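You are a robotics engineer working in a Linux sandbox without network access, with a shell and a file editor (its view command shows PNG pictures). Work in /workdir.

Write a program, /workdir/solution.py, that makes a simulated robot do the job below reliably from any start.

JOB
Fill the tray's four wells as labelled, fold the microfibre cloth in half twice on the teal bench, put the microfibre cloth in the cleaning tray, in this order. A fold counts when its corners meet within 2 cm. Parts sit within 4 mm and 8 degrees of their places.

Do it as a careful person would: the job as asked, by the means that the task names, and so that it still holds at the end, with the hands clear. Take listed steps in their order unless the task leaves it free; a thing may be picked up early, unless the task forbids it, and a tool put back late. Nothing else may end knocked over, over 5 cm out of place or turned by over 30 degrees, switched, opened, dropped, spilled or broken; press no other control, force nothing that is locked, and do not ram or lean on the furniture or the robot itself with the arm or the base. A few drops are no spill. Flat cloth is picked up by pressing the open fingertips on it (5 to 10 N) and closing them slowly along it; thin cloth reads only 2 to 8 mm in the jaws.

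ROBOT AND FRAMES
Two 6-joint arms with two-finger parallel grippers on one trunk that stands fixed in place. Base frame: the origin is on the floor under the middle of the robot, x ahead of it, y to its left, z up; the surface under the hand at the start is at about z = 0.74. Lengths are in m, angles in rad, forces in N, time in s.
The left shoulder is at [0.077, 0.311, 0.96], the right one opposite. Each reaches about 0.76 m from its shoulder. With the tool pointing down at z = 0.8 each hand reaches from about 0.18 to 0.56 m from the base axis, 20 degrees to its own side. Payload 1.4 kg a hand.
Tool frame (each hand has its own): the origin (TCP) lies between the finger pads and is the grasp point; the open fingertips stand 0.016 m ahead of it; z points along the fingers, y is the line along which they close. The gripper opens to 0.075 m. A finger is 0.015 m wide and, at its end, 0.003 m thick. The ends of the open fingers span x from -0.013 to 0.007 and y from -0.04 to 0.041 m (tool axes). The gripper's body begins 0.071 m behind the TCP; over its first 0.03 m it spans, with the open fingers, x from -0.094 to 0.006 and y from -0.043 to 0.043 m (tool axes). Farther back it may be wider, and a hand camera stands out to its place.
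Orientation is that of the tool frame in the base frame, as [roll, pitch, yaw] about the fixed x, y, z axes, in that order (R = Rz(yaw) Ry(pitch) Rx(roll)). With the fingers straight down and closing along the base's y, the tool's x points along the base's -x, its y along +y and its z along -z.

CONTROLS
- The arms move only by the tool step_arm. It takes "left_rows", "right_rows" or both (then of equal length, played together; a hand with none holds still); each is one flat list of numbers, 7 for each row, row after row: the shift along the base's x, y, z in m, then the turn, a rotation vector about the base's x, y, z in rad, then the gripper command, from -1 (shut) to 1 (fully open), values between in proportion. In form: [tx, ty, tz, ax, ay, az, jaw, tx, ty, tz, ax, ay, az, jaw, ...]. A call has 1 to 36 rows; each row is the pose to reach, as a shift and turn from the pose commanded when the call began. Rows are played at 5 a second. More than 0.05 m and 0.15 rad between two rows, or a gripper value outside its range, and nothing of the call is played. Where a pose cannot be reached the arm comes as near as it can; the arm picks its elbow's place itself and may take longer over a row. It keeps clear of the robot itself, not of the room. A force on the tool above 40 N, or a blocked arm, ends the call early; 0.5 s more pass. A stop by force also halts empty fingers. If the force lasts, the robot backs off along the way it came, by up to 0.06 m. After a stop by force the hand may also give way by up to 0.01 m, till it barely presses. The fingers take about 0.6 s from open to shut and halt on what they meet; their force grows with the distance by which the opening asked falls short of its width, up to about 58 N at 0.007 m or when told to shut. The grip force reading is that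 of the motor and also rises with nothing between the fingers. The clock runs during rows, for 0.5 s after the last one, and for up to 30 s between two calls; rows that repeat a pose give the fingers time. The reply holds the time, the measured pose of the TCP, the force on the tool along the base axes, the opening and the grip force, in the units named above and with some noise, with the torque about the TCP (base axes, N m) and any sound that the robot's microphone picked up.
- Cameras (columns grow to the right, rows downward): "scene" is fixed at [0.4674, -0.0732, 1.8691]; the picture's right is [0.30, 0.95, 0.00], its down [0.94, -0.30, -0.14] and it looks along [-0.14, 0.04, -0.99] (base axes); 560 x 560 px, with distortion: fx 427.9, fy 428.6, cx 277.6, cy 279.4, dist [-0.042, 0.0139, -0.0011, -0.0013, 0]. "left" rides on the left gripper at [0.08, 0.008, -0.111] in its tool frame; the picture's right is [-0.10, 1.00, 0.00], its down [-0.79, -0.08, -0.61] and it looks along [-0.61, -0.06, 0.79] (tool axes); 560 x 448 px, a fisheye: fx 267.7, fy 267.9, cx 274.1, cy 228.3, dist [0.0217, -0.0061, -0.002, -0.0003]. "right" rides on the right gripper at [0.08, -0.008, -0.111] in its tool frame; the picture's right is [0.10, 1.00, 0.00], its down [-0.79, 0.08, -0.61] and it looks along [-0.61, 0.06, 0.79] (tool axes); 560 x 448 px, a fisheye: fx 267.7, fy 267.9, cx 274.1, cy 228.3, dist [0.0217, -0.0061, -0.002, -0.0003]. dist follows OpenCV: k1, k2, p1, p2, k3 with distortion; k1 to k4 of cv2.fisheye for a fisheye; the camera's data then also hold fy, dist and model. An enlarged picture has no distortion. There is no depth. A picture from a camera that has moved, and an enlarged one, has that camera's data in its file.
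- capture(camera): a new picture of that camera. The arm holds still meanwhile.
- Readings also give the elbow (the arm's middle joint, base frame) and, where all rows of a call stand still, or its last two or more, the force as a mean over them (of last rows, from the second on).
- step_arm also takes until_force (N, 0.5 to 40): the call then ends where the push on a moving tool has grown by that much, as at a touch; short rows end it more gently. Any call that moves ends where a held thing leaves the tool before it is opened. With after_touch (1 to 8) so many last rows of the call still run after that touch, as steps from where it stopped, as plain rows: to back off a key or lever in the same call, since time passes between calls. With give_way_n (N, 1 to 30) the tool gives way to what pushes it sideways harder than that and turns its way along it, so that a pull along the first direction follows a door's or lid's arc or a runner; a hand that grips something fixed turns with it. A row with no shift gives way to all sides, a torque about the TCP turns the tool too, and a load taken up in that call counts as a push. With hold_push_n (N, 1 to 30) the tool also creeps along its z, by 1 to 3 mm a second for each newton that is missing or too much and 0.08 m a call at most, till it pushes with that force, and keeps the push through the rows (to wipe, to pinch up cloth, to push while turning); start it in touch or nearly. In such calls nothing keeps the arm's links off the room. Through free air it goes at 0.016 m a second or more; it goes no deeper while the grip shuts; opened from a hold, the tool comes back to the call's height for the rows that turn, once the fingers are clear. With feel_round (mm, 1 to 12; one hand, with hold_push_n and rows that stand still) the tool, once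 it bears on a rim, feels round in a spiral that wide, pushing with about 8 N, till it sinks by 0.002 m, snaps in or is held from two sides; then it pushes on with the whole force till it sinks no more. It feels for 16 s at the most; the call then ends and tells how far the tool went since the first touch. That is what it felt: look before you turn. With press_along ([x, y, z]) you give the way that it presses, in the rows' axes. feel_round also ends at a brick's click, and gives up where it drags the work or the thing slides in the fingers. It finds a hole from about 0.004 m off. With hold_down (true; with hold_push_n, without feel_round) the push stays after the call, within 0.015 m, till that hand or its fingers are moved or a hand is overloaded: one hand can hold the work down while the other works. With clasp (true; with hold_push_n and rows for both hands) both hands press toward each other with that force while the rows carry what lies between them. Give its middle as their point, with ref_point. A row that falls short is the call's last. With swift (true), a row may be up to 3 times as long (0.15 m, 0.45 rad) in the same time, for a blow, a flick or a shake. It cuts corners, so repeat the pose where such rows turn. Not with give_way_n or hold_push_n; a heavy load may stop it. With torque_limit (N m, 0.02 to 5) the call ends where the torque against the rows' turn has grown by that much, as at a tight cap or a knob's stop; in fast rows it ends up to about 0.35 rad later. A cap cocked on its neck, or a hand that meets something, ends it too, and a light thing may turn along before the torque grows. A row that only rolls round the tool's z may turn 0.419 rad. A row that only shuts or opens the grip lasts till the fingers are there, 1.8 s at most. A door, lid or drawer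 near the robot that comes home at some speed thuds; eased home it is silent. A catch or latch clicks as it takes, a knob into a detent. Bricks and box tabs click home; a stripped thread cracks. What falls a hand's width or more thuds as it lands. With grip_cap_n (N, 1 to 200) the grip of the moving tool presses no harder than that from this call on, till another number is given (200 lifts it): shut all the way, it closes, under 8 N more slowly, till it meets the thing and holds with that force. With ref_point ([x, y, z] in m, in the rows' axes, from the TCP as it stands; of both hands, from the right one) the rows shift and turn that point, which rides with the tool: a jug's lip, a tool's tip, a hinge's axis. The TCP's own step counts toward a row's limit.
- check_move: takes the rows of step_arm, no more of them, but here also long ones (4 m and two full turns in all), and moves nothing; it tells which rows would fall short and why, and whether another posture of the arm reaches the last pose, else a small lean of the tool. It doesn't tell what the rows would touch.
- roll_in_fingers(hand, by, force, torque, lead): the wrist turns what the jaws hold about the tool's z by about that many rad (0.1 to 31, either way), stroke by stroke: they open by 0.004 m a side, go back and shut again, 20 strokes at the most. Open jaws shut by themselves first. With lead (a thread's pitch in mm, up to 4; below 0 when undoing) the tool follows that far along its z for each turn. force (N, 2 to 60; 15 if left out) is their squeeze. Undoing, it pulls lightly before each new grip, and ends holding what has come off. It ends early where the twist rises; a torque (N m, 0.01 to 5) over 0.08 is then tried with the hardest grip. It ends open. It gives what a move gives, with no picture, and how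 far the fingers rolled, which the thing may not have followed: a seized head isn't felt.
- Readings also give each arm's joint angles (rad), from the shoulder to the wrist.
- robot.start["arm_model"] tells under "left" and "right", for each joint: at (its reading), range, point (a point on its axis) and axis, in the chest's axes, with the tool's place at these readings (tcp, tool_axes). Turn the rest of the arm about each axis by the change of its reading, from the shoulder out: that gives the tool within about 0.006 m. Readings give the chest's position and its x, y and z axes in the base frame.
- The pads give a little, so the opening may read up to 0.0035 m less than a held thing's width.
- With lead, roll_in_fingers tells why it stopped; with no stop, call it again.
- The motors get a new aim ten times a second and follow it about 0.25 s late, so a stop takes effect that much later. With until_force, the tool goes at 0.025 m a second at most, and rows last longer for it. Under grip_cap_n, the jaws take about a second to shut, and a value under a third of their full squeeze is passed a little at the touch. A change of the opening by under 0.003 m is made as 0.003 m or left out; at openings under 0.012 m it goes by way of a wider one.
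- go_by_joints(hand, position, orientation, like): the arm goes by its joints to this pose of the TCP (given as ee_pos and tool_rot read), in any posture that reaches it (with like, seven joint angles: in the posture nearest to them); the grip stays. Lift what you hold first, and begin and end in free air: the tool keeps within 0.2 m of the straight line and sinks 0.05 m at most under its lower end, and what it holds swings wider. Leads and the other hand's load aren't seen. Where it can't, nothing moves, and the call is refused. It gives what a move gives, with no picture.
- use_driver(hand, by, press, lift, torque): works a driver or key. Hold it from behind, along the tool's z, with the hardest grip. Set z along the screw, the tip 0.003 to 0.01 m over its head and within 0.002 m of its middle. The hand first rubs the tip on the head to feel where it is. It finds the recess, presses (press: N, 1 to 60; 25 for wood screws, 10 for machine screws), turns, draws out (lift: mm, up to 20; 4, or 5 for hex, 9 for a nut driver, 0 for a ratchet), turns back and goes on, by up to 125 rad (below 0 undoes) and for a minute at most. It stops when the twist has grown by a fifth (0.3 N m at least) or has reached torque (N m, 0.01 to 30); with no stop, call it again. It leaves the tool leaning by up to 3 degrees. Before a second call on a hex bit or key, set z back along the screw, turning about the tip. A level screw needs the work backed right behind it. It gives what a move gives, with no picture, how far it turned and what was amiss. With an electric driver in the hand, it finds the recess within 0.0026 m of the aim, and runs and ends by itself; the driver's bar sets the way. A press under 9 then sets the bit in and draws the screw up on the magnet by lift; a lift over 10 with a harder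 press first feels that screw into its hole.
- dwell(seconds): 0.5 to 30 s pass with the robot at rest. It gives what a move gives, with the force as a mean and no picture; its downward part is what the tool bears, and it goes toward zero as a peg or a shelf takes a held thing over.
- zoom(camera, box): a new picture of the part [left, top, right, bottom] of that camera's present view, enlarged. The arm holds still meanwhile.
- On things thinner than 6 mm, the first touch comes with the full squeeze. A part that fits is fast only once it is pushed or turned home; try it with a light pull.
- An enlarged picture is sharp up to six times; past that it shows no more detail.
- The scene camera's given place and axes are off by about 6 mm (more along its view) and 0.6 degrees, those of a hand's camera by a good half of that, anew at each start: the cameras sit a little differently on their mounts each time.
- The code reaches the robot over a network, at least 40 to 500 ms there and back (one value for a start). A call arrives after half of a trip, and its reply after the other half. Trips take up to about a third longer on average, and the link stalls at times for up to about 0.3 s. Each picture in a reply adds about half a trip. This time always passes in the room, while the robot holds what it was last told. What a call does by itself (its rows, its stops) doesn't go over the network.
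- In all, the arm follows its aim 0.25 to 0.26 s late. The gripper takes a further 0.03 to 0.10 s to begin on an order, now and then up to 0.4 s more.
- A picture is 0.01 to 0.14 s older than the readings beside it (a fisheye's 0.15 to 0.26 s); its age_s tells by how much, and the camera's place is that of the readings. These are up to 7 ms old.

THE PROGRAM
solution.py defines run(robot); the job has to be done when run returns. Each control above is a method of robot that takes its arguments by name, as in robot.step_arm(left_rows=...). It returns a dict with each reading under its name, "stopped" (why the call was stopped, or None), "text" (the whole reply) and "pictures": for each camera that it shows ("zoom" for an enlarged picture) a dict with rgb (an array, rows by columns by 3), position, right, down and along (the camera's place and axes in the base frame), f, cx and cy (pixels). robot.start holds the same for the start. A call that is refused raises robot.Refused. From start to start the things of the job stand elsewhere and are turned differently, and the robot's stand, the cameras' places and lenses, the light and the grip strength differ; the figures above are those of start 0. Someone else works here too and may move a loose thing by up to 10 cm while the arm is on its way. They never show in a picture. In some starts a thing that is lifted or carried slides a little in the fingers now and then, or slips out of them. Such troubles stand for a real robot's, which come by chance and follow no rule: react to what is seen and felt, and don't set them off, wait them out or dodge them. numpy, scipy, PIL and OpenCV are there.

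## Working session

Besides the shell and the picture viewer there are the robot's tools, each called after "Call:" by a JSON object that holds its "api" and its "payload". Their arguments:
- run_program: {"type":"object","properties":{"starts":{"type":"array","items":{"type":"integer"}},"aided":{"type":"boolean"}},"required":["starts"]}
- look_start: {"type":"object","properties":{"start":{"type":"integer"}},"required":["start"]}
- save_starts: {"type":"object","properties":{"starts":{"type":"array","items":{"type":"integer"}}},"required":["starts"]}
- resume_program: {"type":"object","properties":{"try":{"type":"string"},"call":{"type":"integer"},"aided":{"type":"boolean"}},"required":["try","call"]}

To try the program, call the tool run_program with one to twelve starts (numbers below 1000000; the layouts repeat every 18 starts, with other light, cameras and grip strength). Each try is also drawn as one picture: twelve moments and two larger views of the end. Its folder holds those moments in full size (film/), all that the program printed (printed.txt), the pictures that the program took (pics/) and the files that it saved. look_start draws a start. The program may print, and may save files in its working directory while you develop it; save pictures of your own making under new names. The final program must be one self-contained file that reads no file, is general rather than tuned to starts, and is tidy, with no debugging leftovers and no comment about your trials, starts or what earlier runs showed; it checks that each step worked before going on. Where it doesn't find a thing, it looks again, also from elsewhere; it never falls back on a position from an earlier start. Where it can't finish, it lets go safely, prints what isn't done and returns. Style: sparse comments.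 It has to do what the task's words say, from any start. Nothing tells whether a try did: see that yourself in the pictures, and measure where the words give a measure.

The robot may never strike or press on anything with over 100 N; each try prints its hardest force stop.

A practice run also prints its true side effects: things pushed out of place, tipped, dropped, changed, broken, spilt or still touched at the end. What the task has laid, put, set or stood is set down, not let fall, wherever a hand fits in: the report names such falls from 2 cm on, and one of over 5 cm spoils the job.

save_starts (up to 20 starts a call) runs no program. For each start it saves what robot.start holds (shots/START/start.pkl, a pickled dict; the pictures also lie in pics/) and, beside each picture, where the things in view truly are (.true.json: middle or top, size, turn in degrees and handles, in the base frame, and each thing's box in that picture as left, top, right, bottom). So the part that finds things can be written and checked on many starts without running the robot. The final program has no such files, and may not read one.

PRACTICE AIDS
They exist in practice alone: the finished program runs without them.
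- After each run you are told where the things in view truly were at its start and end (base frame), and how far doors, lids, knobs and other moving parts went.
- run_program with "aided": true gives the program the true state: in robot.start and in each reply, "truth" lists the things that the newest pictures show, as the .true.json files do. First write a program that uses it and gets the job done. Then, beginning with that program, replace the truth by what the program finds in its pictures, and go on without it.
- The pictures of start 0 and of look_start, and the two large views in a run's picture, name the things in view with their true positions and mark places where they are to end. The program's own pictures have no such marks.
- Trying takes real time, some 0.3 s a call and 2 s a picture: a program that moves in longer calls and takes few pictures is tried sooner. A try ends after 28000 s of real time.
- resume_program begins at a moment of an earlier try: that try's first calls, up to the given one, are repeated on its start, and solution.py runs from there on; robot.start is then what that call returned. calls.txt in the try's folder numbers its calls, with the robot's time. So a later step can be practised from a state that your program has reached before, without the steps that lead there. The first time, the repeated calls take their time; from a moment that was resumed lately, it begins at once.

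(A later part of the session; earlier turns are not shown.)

View /workdir/runs/175_start458/film.png

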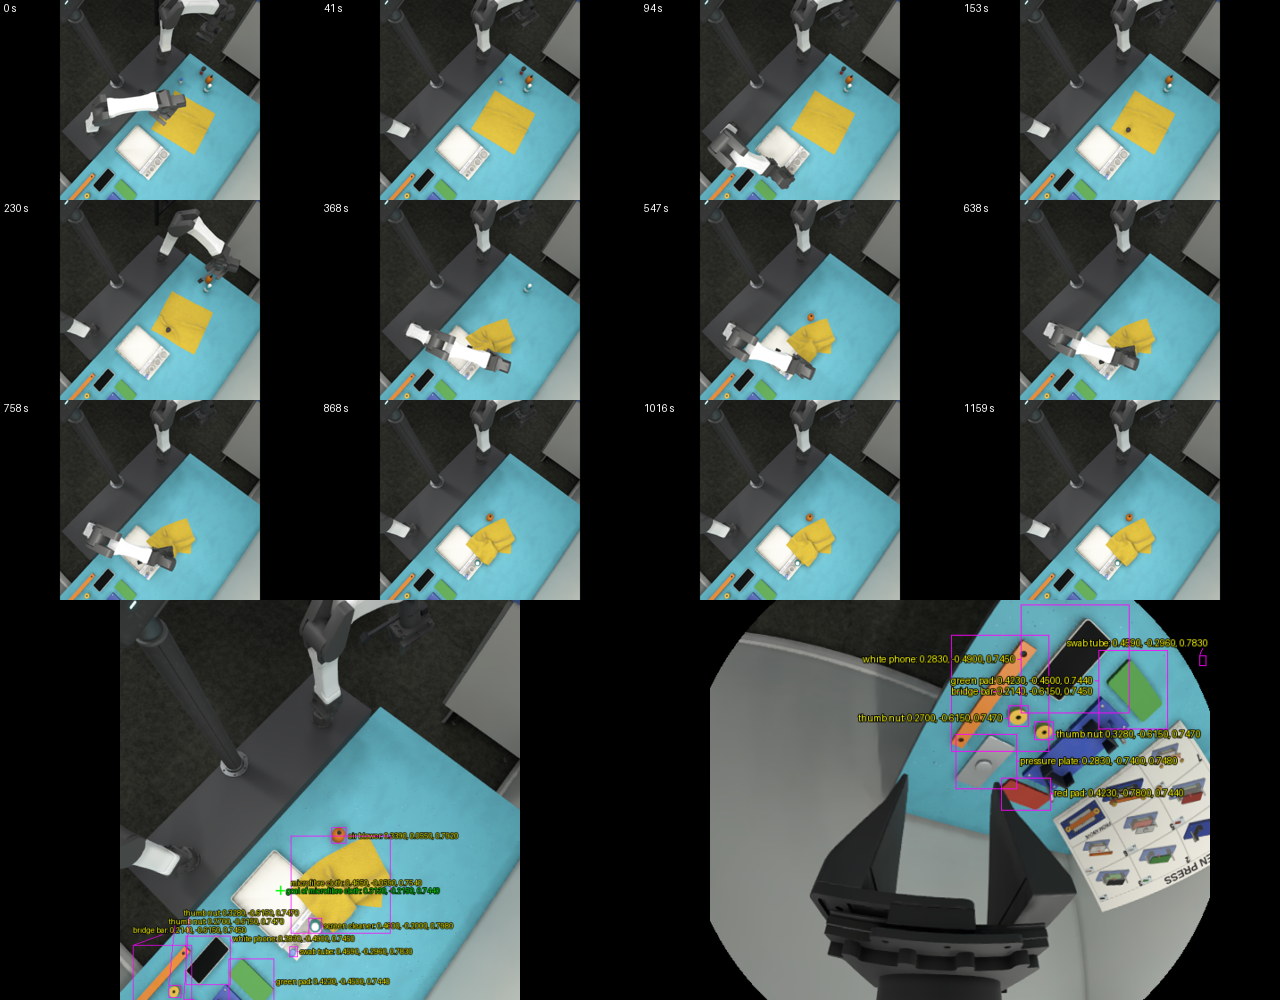

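View /workdir/runs/175_start455/film.png

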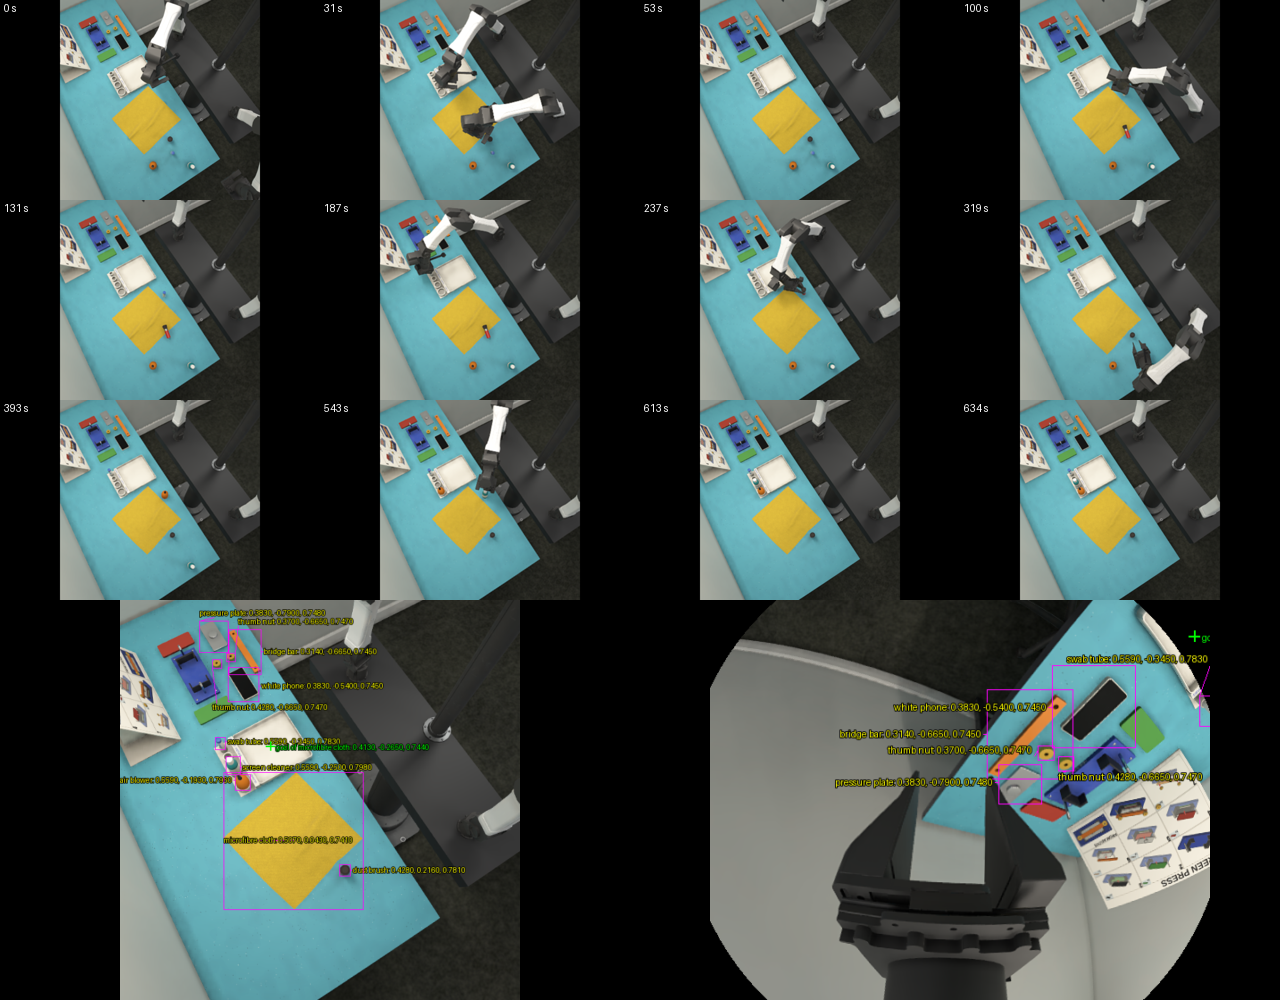

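```bash
cd /workdir && cat src/45_things.py && cat src/50_room.py
```

```text
# ---------------------------------------------------------------- the things and the tray

X, Y = np.eye(3)[:2]


class Thing:
    """One of the things for the wells. It is held at the height hold, where it is girth thick."""

    def __init__(self, name, well, hold, girth, squeeze, *profile):
        self.name, self.well, self.hold, self.girth, self.squeeze = name, well, hold, girth, squeeze
        self.shape = Shape(*profile)
        self.foot, self.axis = None, UP
        self.stowed, self.moves, self.setbacks = False, 0, 0

    def middle(self):
        return self.foot + self.axis * self.shape.height / 2

    def bounds(self, margin=0.0):
        ends = self.foot + np.array([0, self.shape.height])[:, None, None] * self.axis
        return (ends + (self.shape.widest + margin) * np.vstack([np.eye(3), -np.eye(3)])).reshape(-1, 3)

    def distance(self, points):
        return self.shape.distance(points, self.foot, self.axis)

    def fit(self, view, spans, priors, pivot=None, sunk=False, squash=np.eye(3), least=(0.35, 0.4)):
        """Refine the pose from a picture; it is kept only if the thing is there."""
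        foot, axis = self.foot, self.axis
        shape = self.shape.above(Tray.DEPTH + 0.003) if sunk else self.shape
        pivot = self.middle() if pivot is None else pivot
        for scale in (1, 0.15):
            points, tangents, signs = shape.edges(foot, axis, foot + np.linalg.solve(squash, view.p - foot))
            x, share = snap(view, (foot + (points - foot) @ squash, tangents @ squash, signs), pivot, scale * spans, priors)
            foot, axis = moved(foot, axis, x, pivot)
        masks = colours(view.rgb)
        masks['red'] = masks['orange'] = masks['red'] | masks['orange']
        self.quality = share, shape.likeness(view, masks, foot[None], axis, blending=('green', 'black'))[0]
        if np.any(np.less(self.quality, least)):
            return False
        self.foot, self.axis = foot, axis
        return True

    def fit_at_rest(self, view, span=0.008, least=(0.35, 0.4)):
        level = np.vstack([shifts(0.01, X, Y), shifts(0.0005, UP)])
        if self.axis[2] > 0.9:
            return self.fit(view, shifts(span, X, Y), level, least=least)
        return self.fit(view, np.vstack([shifts(span, X, Y), turns(0.15, UP)]), np.vstack([level, turns(0.2, UP)]), least=least)

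    def guesses(self, view, floor):
        """The likeliest poses in a picture, standing or lying; floor gives the height of what bears it."""
        masks, shape = colours(view.rgb), self.shape
        pixels = np.argwhere(np.ones(view.rgb.shape[:2], bool))[:, ::-1].reshape(*view.rgb.shape[:2], 2)
        stride = max(1, int(0.003 * view.f[0] / (view.p[2] - BENCH)))
        found = []
        for paint in set(shape.paints) - {'green'}:
            mask = masks[paint].astype(np.uint8)
            broad = cv2.morphologyEx(mask, cv2.MORPH_OPEN, np.ones((20 * stride, 20 * stride), np.uint8))
            seeds = pixels[::stride, ::stride][(mask > broad)[::stride, ::stride]]
            seeds = seeds[np.isfinite(floor(view.ground(seeds, BENCH + shape.height / 2), 0.02))]
            seeds = seeds[::len(seeds) // 1200 + 1]
            band = np.average(shape.points[shape.paints == paint, 2], weights=shape.areas[shape.paints == paint])
            top = shape.points[shape.paints == paint, 2].max()
            for axis, along, lift in [(UP, band, 0), (UP, top, 0)] + [(way, band, self.girth / 2) for way in circle(24)]:
                feet = view.ground(seeds, BENCH + lift + along * axis[2]) - along * axis
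                feet[:, 2] = floor(feet) + lift
                feet = feet[np.isfinite(feet[:, 2])]
                if len(feet):
                    scores = shape.likeness(view, masks, feet, axis, strict=axis[2] < 0.5)
                    found.append((scores.max() + 0.03 * axis[2], feet[scores.argmax()], axis))
        poses = []
        for score, foot, axis in sorted(found, key=lambda guess: -guess[0]):
            if score > 0.4 and all(norm(foot - p) > 0.015 or axis @ a < 0.9 for p, a in poses):
                poses.append((foot, axis))
        return poses[:4]

    def rated(self, view, foot, axis):
        """How well a guess fits a picture by outline and colour, and the pose that it comes to."""
        there = copy.copy(self)
        there.foot, there.axis = foot, axis
        there.fit_at_rest(view, least=(0, -1))
        return sum(there.quality), there.foot, there.axis


def the_things():
    return [Thing('swab tube', 0, 0.056, 0.018, 32, (1.2, 8.9, 1, 'white'), (63, 9, 0, 'white'), (66, 9.4, 0, 'white'),
                  (67.1, 9.3, 1, 'blue'), (78.4, 9.2, 1, 'blue')),
            Thing('dust brush', 1, 0.048, 0.024, 40, (0, 11.9, 1, 'red'), (44.8, 11.9, 1, None), (56.5, 11.4, 1, 'black'),
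                  (80, 15.6, 0, 'black')),
            Thing('air blower', 3, 0.041, 0.044, 30, (0, 19.8, 1, 'orange'), (3, 21.8, 1, 'orange'), (40, 21.8, 0, 'orange'),
                  (52, 20.5, 0, 'orange'), (62, 16, 0, 'orange'), (72.5, 7.1, 0, 'orange'), (73, 7, 1, 'black'),
                  (104.5, 1.9, 1, 'black')),
            Thing('screen cleaner', 2, 0.060, 0.035, 40, (0, 17.3, 1, 'green'), (26, 17.8, 1, 'white'), (63.6, 17.8, 1, 'green'),
                  (74.6, 17.8, 1, 'green'), (86.3, 10.6, 1, 'white'), (108, 10.5, 0, 'white'))]


class Tray:
    """The cleaning tray; its x axis runs from the basin to the wells."""

    HALF = np.array([0.139, 0.1025])
    RIM, FLOOR, WALL = 0.0275, 0.004, 0.004
    DEPTH = RIM - FLOOR
    BASIN = np.array([-0.037, 0.0, FLOOR])
    WELLS = np.array([[0.111, -0.0807, RIM], [0.111, -0.0372, RIM], [0.111, 0.0152, RIM], [0.111, 0.0725, RIM]])
    BORES = [0.00965, 0.0127, 0.01818, 0.02268]

    def __init__(self, centre, yaw):
        self.p, self.R = at(centre, BENCH), rot(yaw * UP)

    def place(self, points):
        return self.p + points @ self.R.T

    def bounds(self, margin=0.0):
        return self.place(np.array([[i * (self.HALF[0] + margin), j * (self.HALF[1] + margin), self.RIM]
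                                    for i in (-1, 1) for j in (-1, 1)]))

    def distance(self, points):
        local = (points - self.p) @ self.R
        return np.maximum((np.abs(local[..., :2]) - self.HALF).max(-1), local[..., 2] - self.RIM)

    def fit(self, view, things, span, depth=0.0):
        """Refine the pose from the wells' rims; it is kept only if they are there."""
        parts = [(well + r * ring, np.cross(UP, ring), np.full(len(ring), sign))
                 for well, bore in zip(self.WELLS, self.BORES) for r, sign in ((bore, -1), (bore + self.WALL, 1))
                 for ring in [circle(int(2 * np.pi * r / 0.0015))]]
        points, tangents, signs = map(np.concatenate, zip(*parts))
        p, R, pivot = self.p, self.R, self.place(self.WELLS.mean(0))
        spans = np.vstack([shifts(span, X, Y), shifts(depth, UP) if depth else turns(5 * span, UP)])
        priors = np.vstack([shifts(0.01, X, Y), shifts(depth + 1e-5, UP), turns(0.05, UP), turns(depth + 1e-5, X, Y)])
        for scale in (1, 0.1):
            rims = p + points @ R.T
            seen = np.ones(len(rims), bool)
            for thing in things:
                seen &= ~thing.shape.hides(rims, thing.foot, thing.axis, view.p)
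            x, share = snap(view, (rims[seen], tangents[seen] @ R.T, signs[seen]), pivot, scale * spans, priors)
            p, R = moved(p, R, x, pivot)
        self.quality = share
        if share < 0.5:
            return False
        self.p, self.R = p, R
        return True


def tray_guesses(view):
    """Poses of white patches that have the tray's size."""
    white = cv2.morphologyEx(colours(view.rgb)['white'].astype(np.uint8), cv2.MORPH_CLOSE, np.ones((3, 3), np.uint8))
    patches = [cv2.morphologyEx(white, cv2.MORPH_OPEN, np.ones((size, size), np.uint8)) for size in (2, 9, 21)]
    found = []
    for contour in (c for patch in patches for c in cv2.findContours(patch, cv2.RETR_EXTERNAL, cv2.CHAIN_APPROX_NONE)[0]):
        centre, size, turn = cv2.minAreaRect(view.ground(contour[:, 0], BENCH + 0.015)[:, :2].astype(np.float32) * 1000)
        miss = norm(np.sort(size)[::-1] / 2000 - Tray.HALF)
        if miss < 0.03:
            yaw = np.radians(turn + 90 * (size[1] > size[0]))
            found += [(miss + 0.001 * abs(wrap(a)), Tray(np.array(centre) / 1000, a)) for a in (yaw, yaw + np.pi)]
    return [tray for _, tray in sorted(found, key=lambda entry: entry[0])]
# ---------------------------------------------------------------- the room

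def hand_points(jaw):
    """Points on the hand's surface, in tool axes."""
    z = np.linspace(0.017, -0.06, 9)
    front = np.interp(z, [-0.06, -0.035, 0.017], [-0.094, -0.05, -0.004])
    thick = np.interp(z, [-0.06, -0.01, 0.017], [0.025, 0.0065, 0.0035])
    fingers = [np.c_[0.008 + (front - 0.008) * share, side * (jaw / 2 + face * thick), z]
               for side in (-1, 1) for face in (0, 1) for share in np.linspace(0, 1, 5)]
    body = [[x, y, -0.068] for x in np.linspace(-0.095, 0.007, 7) for y in np.linspace(-0.045, 0.045, 6)]
    wrist = [[-0.044, 0, z] + r * circle(10) for z, r in ((-0.1, 0.03), (-0.13, 0.03), (-0.16, 0.03), (-0.2, 0.045))]
    camera = [[0.087 + x, y, -0.121 + z] for x in (-0.013, 0.013) for y in (-0.02, 0, 0.02) for z in (-0.013, 0.013)]
    return np.vstack([*fingers, body, *wrist, camera, np.linspace([-0.016, 0, -0.13], [0.075, 0, -0.12], 6)])


def platform_distance(points):
    return np.maximum(points[..., 0] - 0.165, np.maximum(np.abs(points[..., 1]) - 0.44, points[..., 2] - 0.885))


class Room:
    """What is known of the bench and of what is on it."""

    def __init__(self, rig):
        self.rig, self.things, self.tray = rig, the_things(), None
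        view = rig.scene
        labels = ndimage.label(ndimage.binary_opening(teal(view.rgb), iterations=2))[0]
        sizes = np.bincount(labels.ravel())
        pixels = np.argwhere((labels > 0) & (sizes[labels] > 0.2 * sizes[1:].max()))[::3, ::-1]
        self.sides = ConvexHull(view.ground(pixels)[:, :2]).equations

    def margin(self, points):
        """How far points lie inside the bench's edges."""
        return -(points[..., :2] @ self.sides[:, :2].T + self.sides[:, 2]).max(-1)

    def floor(self, points, slack=0.0):
        """The height of what would bear a thing, or nan where none of them can be."""
        z = np.where(self.tray.distance(points * [1, 1, 0] + BENCH * UP) < 0, BENCH + Tray.FLOOR, BENCH)
        return np.where((self.margin(points) > 0.005 - slack) & (points[:, 1] > self.tray.p[1] - 0.21 - slack), z, np.nan)

    def placed(self):
        return [thing for thing in self.things if thing.foot is not None]

    def clearance(self, points, but=None):
        gaps = [thing.distance(points).min() for thing in [*self.placed(), self.tray] if thing is not but]
        return min(*gaps, platform_distance(points).min())

    def hand_clearance(self, poses, but=None):
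        points = np.vstack([p + hand_points(jaw) @ R.T for p, R, jaw in poses])
        return self.clearance(points, but) if points[:, 2].min() > BENCH - 0.002 else -1.0

    def set_tray(self, tray):
        self.tray = tray
        for thing in self.things:
            if thing.stowed:
                thing.foot = tray.place(Tray.WELLS[thing.well]) - Tray.DEPTH * UP

    def find_tray(self):
        for elsewhere in (False, True, False):
            self.rig.park(*self.rig.arms, elsewhere=elsewhere)
            for tray in [self.tray] * (self.tray is not None) + tray_guesses(self.rig.overhead())[:6]:
                if self.margin(tray.p) > 0 and tray.fit(self.rig.overhead(tray.bounds(0.01)), self.placed(), 0.012):
                    return self.set_tray(tray)
        raise Trouble('the tray is not to be seen')

    def find(self, things):
        """Look for things from above: where they were, then all over the bench."""
        for thing in things:
            if thing.foot is not None and self.tray.distance(thing.foot) < 0.01 and self.in_well(thing):
                thing.stowed, thing.axis = True, UP
                self.set_tray(self.tray)
        things = [thing for thing in things if not thing.stowed]
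        best = {thing: (1.2, None, UP) for thing in things}
        for thing in things:
            if thing.foot is not None:
                view = self.rig.overhead(thing.bounds(0.03))
                best[thing] = max(best[thing], thing.rated(view, thing.foot, thing.axis), key=lambda guess: guess[0])
        square = 0.2 * np.array([[1, 1, 0], [1, -1, 0], [-1, 1, 0], [-1, -1, 0]])
        for area in ([x, y, BENCH] + square for y in (0.33, 0, -0.33) for x in (0.36, 0.66)):
            missing = [thing for thing in things if best[thing][0] < 1.5]
            if missing:
                view = self.rig.overhead(area)
            for thing in missing:
                guesses = [thing.rated(view, *pose) for pose in thing.guesses(view, self.floor)]
                best[thing] = max([best[thing], *guesses], key=lambda guess: guess[0])
        for thing in things:
            _, thing.foot, thing.axis = best[thing]
        say('found',*['%.2f'%b[0] for b in best.values()]) #dev

    def in_well(self, thing):
        """Whether the scene camera shows a thing in its well."""
        there = copy.copy(thing)
        there.foot, there.axis = self.tray.place(Tray.WELLS[thing.well]) - Tray.DEPTH * UP, UP
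        seat, spans = there.foot, shifts(0.004, X, Y)
        there.fit(self.rig.overhead(there.bounds(0.02)), spans, spans, sunk=True, least=(0, 0))
        share, likeness = there.quality
        return norm(there.foot - seat) < 0.0045 and (likeness > 0.65 or share > 0.6 and likeness > 0.25)

    def free_spots(self, thing):
        """Flat, free places that both hands reach, the best first."""
        grid = np.array([[x, y, BENCH] for x in np.arange(0.3, 0.53, 0.015) for y in np.arange(-0.14, 0.2, 0.015)])
        view = self.rig.overhead(grid)
        patches = view.project(grid[:, None] + np.vstack([r * circle(12) for r in (0.008, 0.018, 0.028, 0.036)]))
        shade = sample(cv2.GaussianBlur(np.log(view.rgb[..., 1].astype(np.float32) + 8), (0, 0), 3), patches)
        bare, cloth = (sample(mask.astype(np.float32), patches).mean(1) for mask in (teal(view.rgb), yellow(view.rgb)))
        far = np.max([norm((grid - arm.shoulder)[:, :2]) for arm in self.rig.arms], axis=0)
        costs = 3 * np.ptp(shade, axis=1) * (cloth > 0.5) + 0.1 * (cloth > 0.5) + 4 * np.maximum(far - 0.47, 0) + 0.3 * far
        costs += 7 * np.maximum(0.115 - self.margin(grid), 0)
        fit = [i for i in np.argsort(costs) if (max(bare[i], cloth[i]) > 0.95 or norm(thing.middle() - grid[i]) < 0.06)
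               and self.margin(grid[i]) > 0.045 and self.clearance(grid[i:i + 1] + 0.01 * UP, thing) > 0.075]
        spots = []
        for i in fit:
            if all(norm(grid[i] - spot) > 0.04 for spot in spots):
                spots.append(grid[i] + LAYER * cloth[i] * UP)
        return spots[:4]
```

```bash
cd /workdir && ls runs/175_start455/pics | tail -30; ls runs/175_start458/pics | sed -n 200,290p | tr '\n' ' '; cat runs/175_start455/printed.txt | tail -30; echo ----; cat runs/175_start458/printed.txt | tail -40; ls src
```

```text
357_zoom.json
357_zoom.png
358_zoom.json
358_zoom.png
359_zoom.json
359_zoom.png
360_zoom.json
360_zoom.png
361_zoom.json
361_zoom.png
362_scene.json
362_scene.png
363_zoom.json
363_zoom.png
364_zoom.json
364_zoom.png
365_zoom.json
365_zoom.png
366_zoom.json
366_zoom.png
367_zoom.json
367_zoom.png
368_zoom.json
368_zoom.png
369_zoom.json
369_zoom.png
370_scene.json
370_scene.png
371_zoom.json
371_zoom.png
215_zoom.png 216_zoom.json 216_zoom.png 217_zoom.json 217_zoom.png 218_zoom.json 218_zoom.png 219_zoom.json 219_zoom.png 223_right.json 223_right.png 224_zoom.json 224_zoom.png 226_zoom.json 226_zoom.png 236_right.json 236_right.png 237_zoom.json 237_zoom.png 239_zoom.json 239_zoom.png 250_zoom.json 250_zoom.png 255_zoom.json 255_zoom.png 267_zoom.json 267_zoom.png 272_zoom.json 272_zoom.png 284_zoom.json 284_zoom.png 287_zoom.json 287_zoom.png 298_zoom.json 298_zoom.png 303_zoom.json 303_zoom.png 315_zoom.json 315_zoom.png 318_zoom.json 318_zoom.png 329_zoom.json 329_zoom.png 341_scene.json 341_scene.png 342_zoom.json 342_zoom.png 343_zoom.json 343_zoom.png 344_zoom.json 344_zoom.png 345_zoom.json 345_zoom.png 346_zoom.json 346_zoom.png 347_zoom.json 347_zoom.png 348_zoom.json 348_zoom.png 349_zoom.json 349_zoom.png 350_zoom.json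 350_zoom.png 351_zoom.json 351_zoom.png 354_left.json 354_left.png 355_zoom.json 355_zoom.png 357_zoom.json 357_zoom.png 362_zoom.json 362_zoom.png 373_zoom.json 373_zoom.png 374_zoom.json 374_zoom.png 375_zoom.json 375_zoom.png 376_zoom.json 376_zoom.png 377_zoom.json 377_zoom.png 378_zoom.json 378_zoom.png 379_zoom.json 379_zoom.png 380_zoom.json 380_zoom.png 384_right.json 384_right.png Trying again: the dust brush does not sit in the fingers.
Trying again: the dust brush does not sit in the fingers.
Trying again: the dust brush is not to be seen.
Trying again: the dust brush is not to be seen.
Trying again: the dust brush is not to be seen.
Trying again: the dust brush is not to be seen.
Stopped: not in its well: dust brush. Not done: filling the wells, the first fold, the second fold, putting the cloth in the tray, the last check of the wells.
----
Trying again: the dust brush is not to be seen.
Trying again: the dust brush is not to be seen.
Trying again: the hand was stopped: stopped in row 3 (left hand): the force on the tool passed its limit at 40 N (the readings are from after the stop); the commanded pose is now the measured one.
Trying again: the air blower does not go into its well.
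Trying again: the dust brush is not to be seen.
Trying again: the dust brush is not to be seen.
Trying again: the air blower does not go into its well.
Trying again: the air blower does not go into its well.
Trying again: the dust brush is not to be seen.
Trying again: the dust brush is not to be seen.
Trying again: the air blower does not go into its well.
Trying again: the air blower does not go into its well.
Stopped: not in its well: dust brush, air blower. Not done: filling the wells, the first fold, the second fold, putting the cloth in the tray, the last check of the wells.
10_base.py
20_cam.py
30_arm.py
40_fit.py
45_things.py
50_room.py
55_wells.py
60_sheet.py
70_fold.py
80_run.py
```

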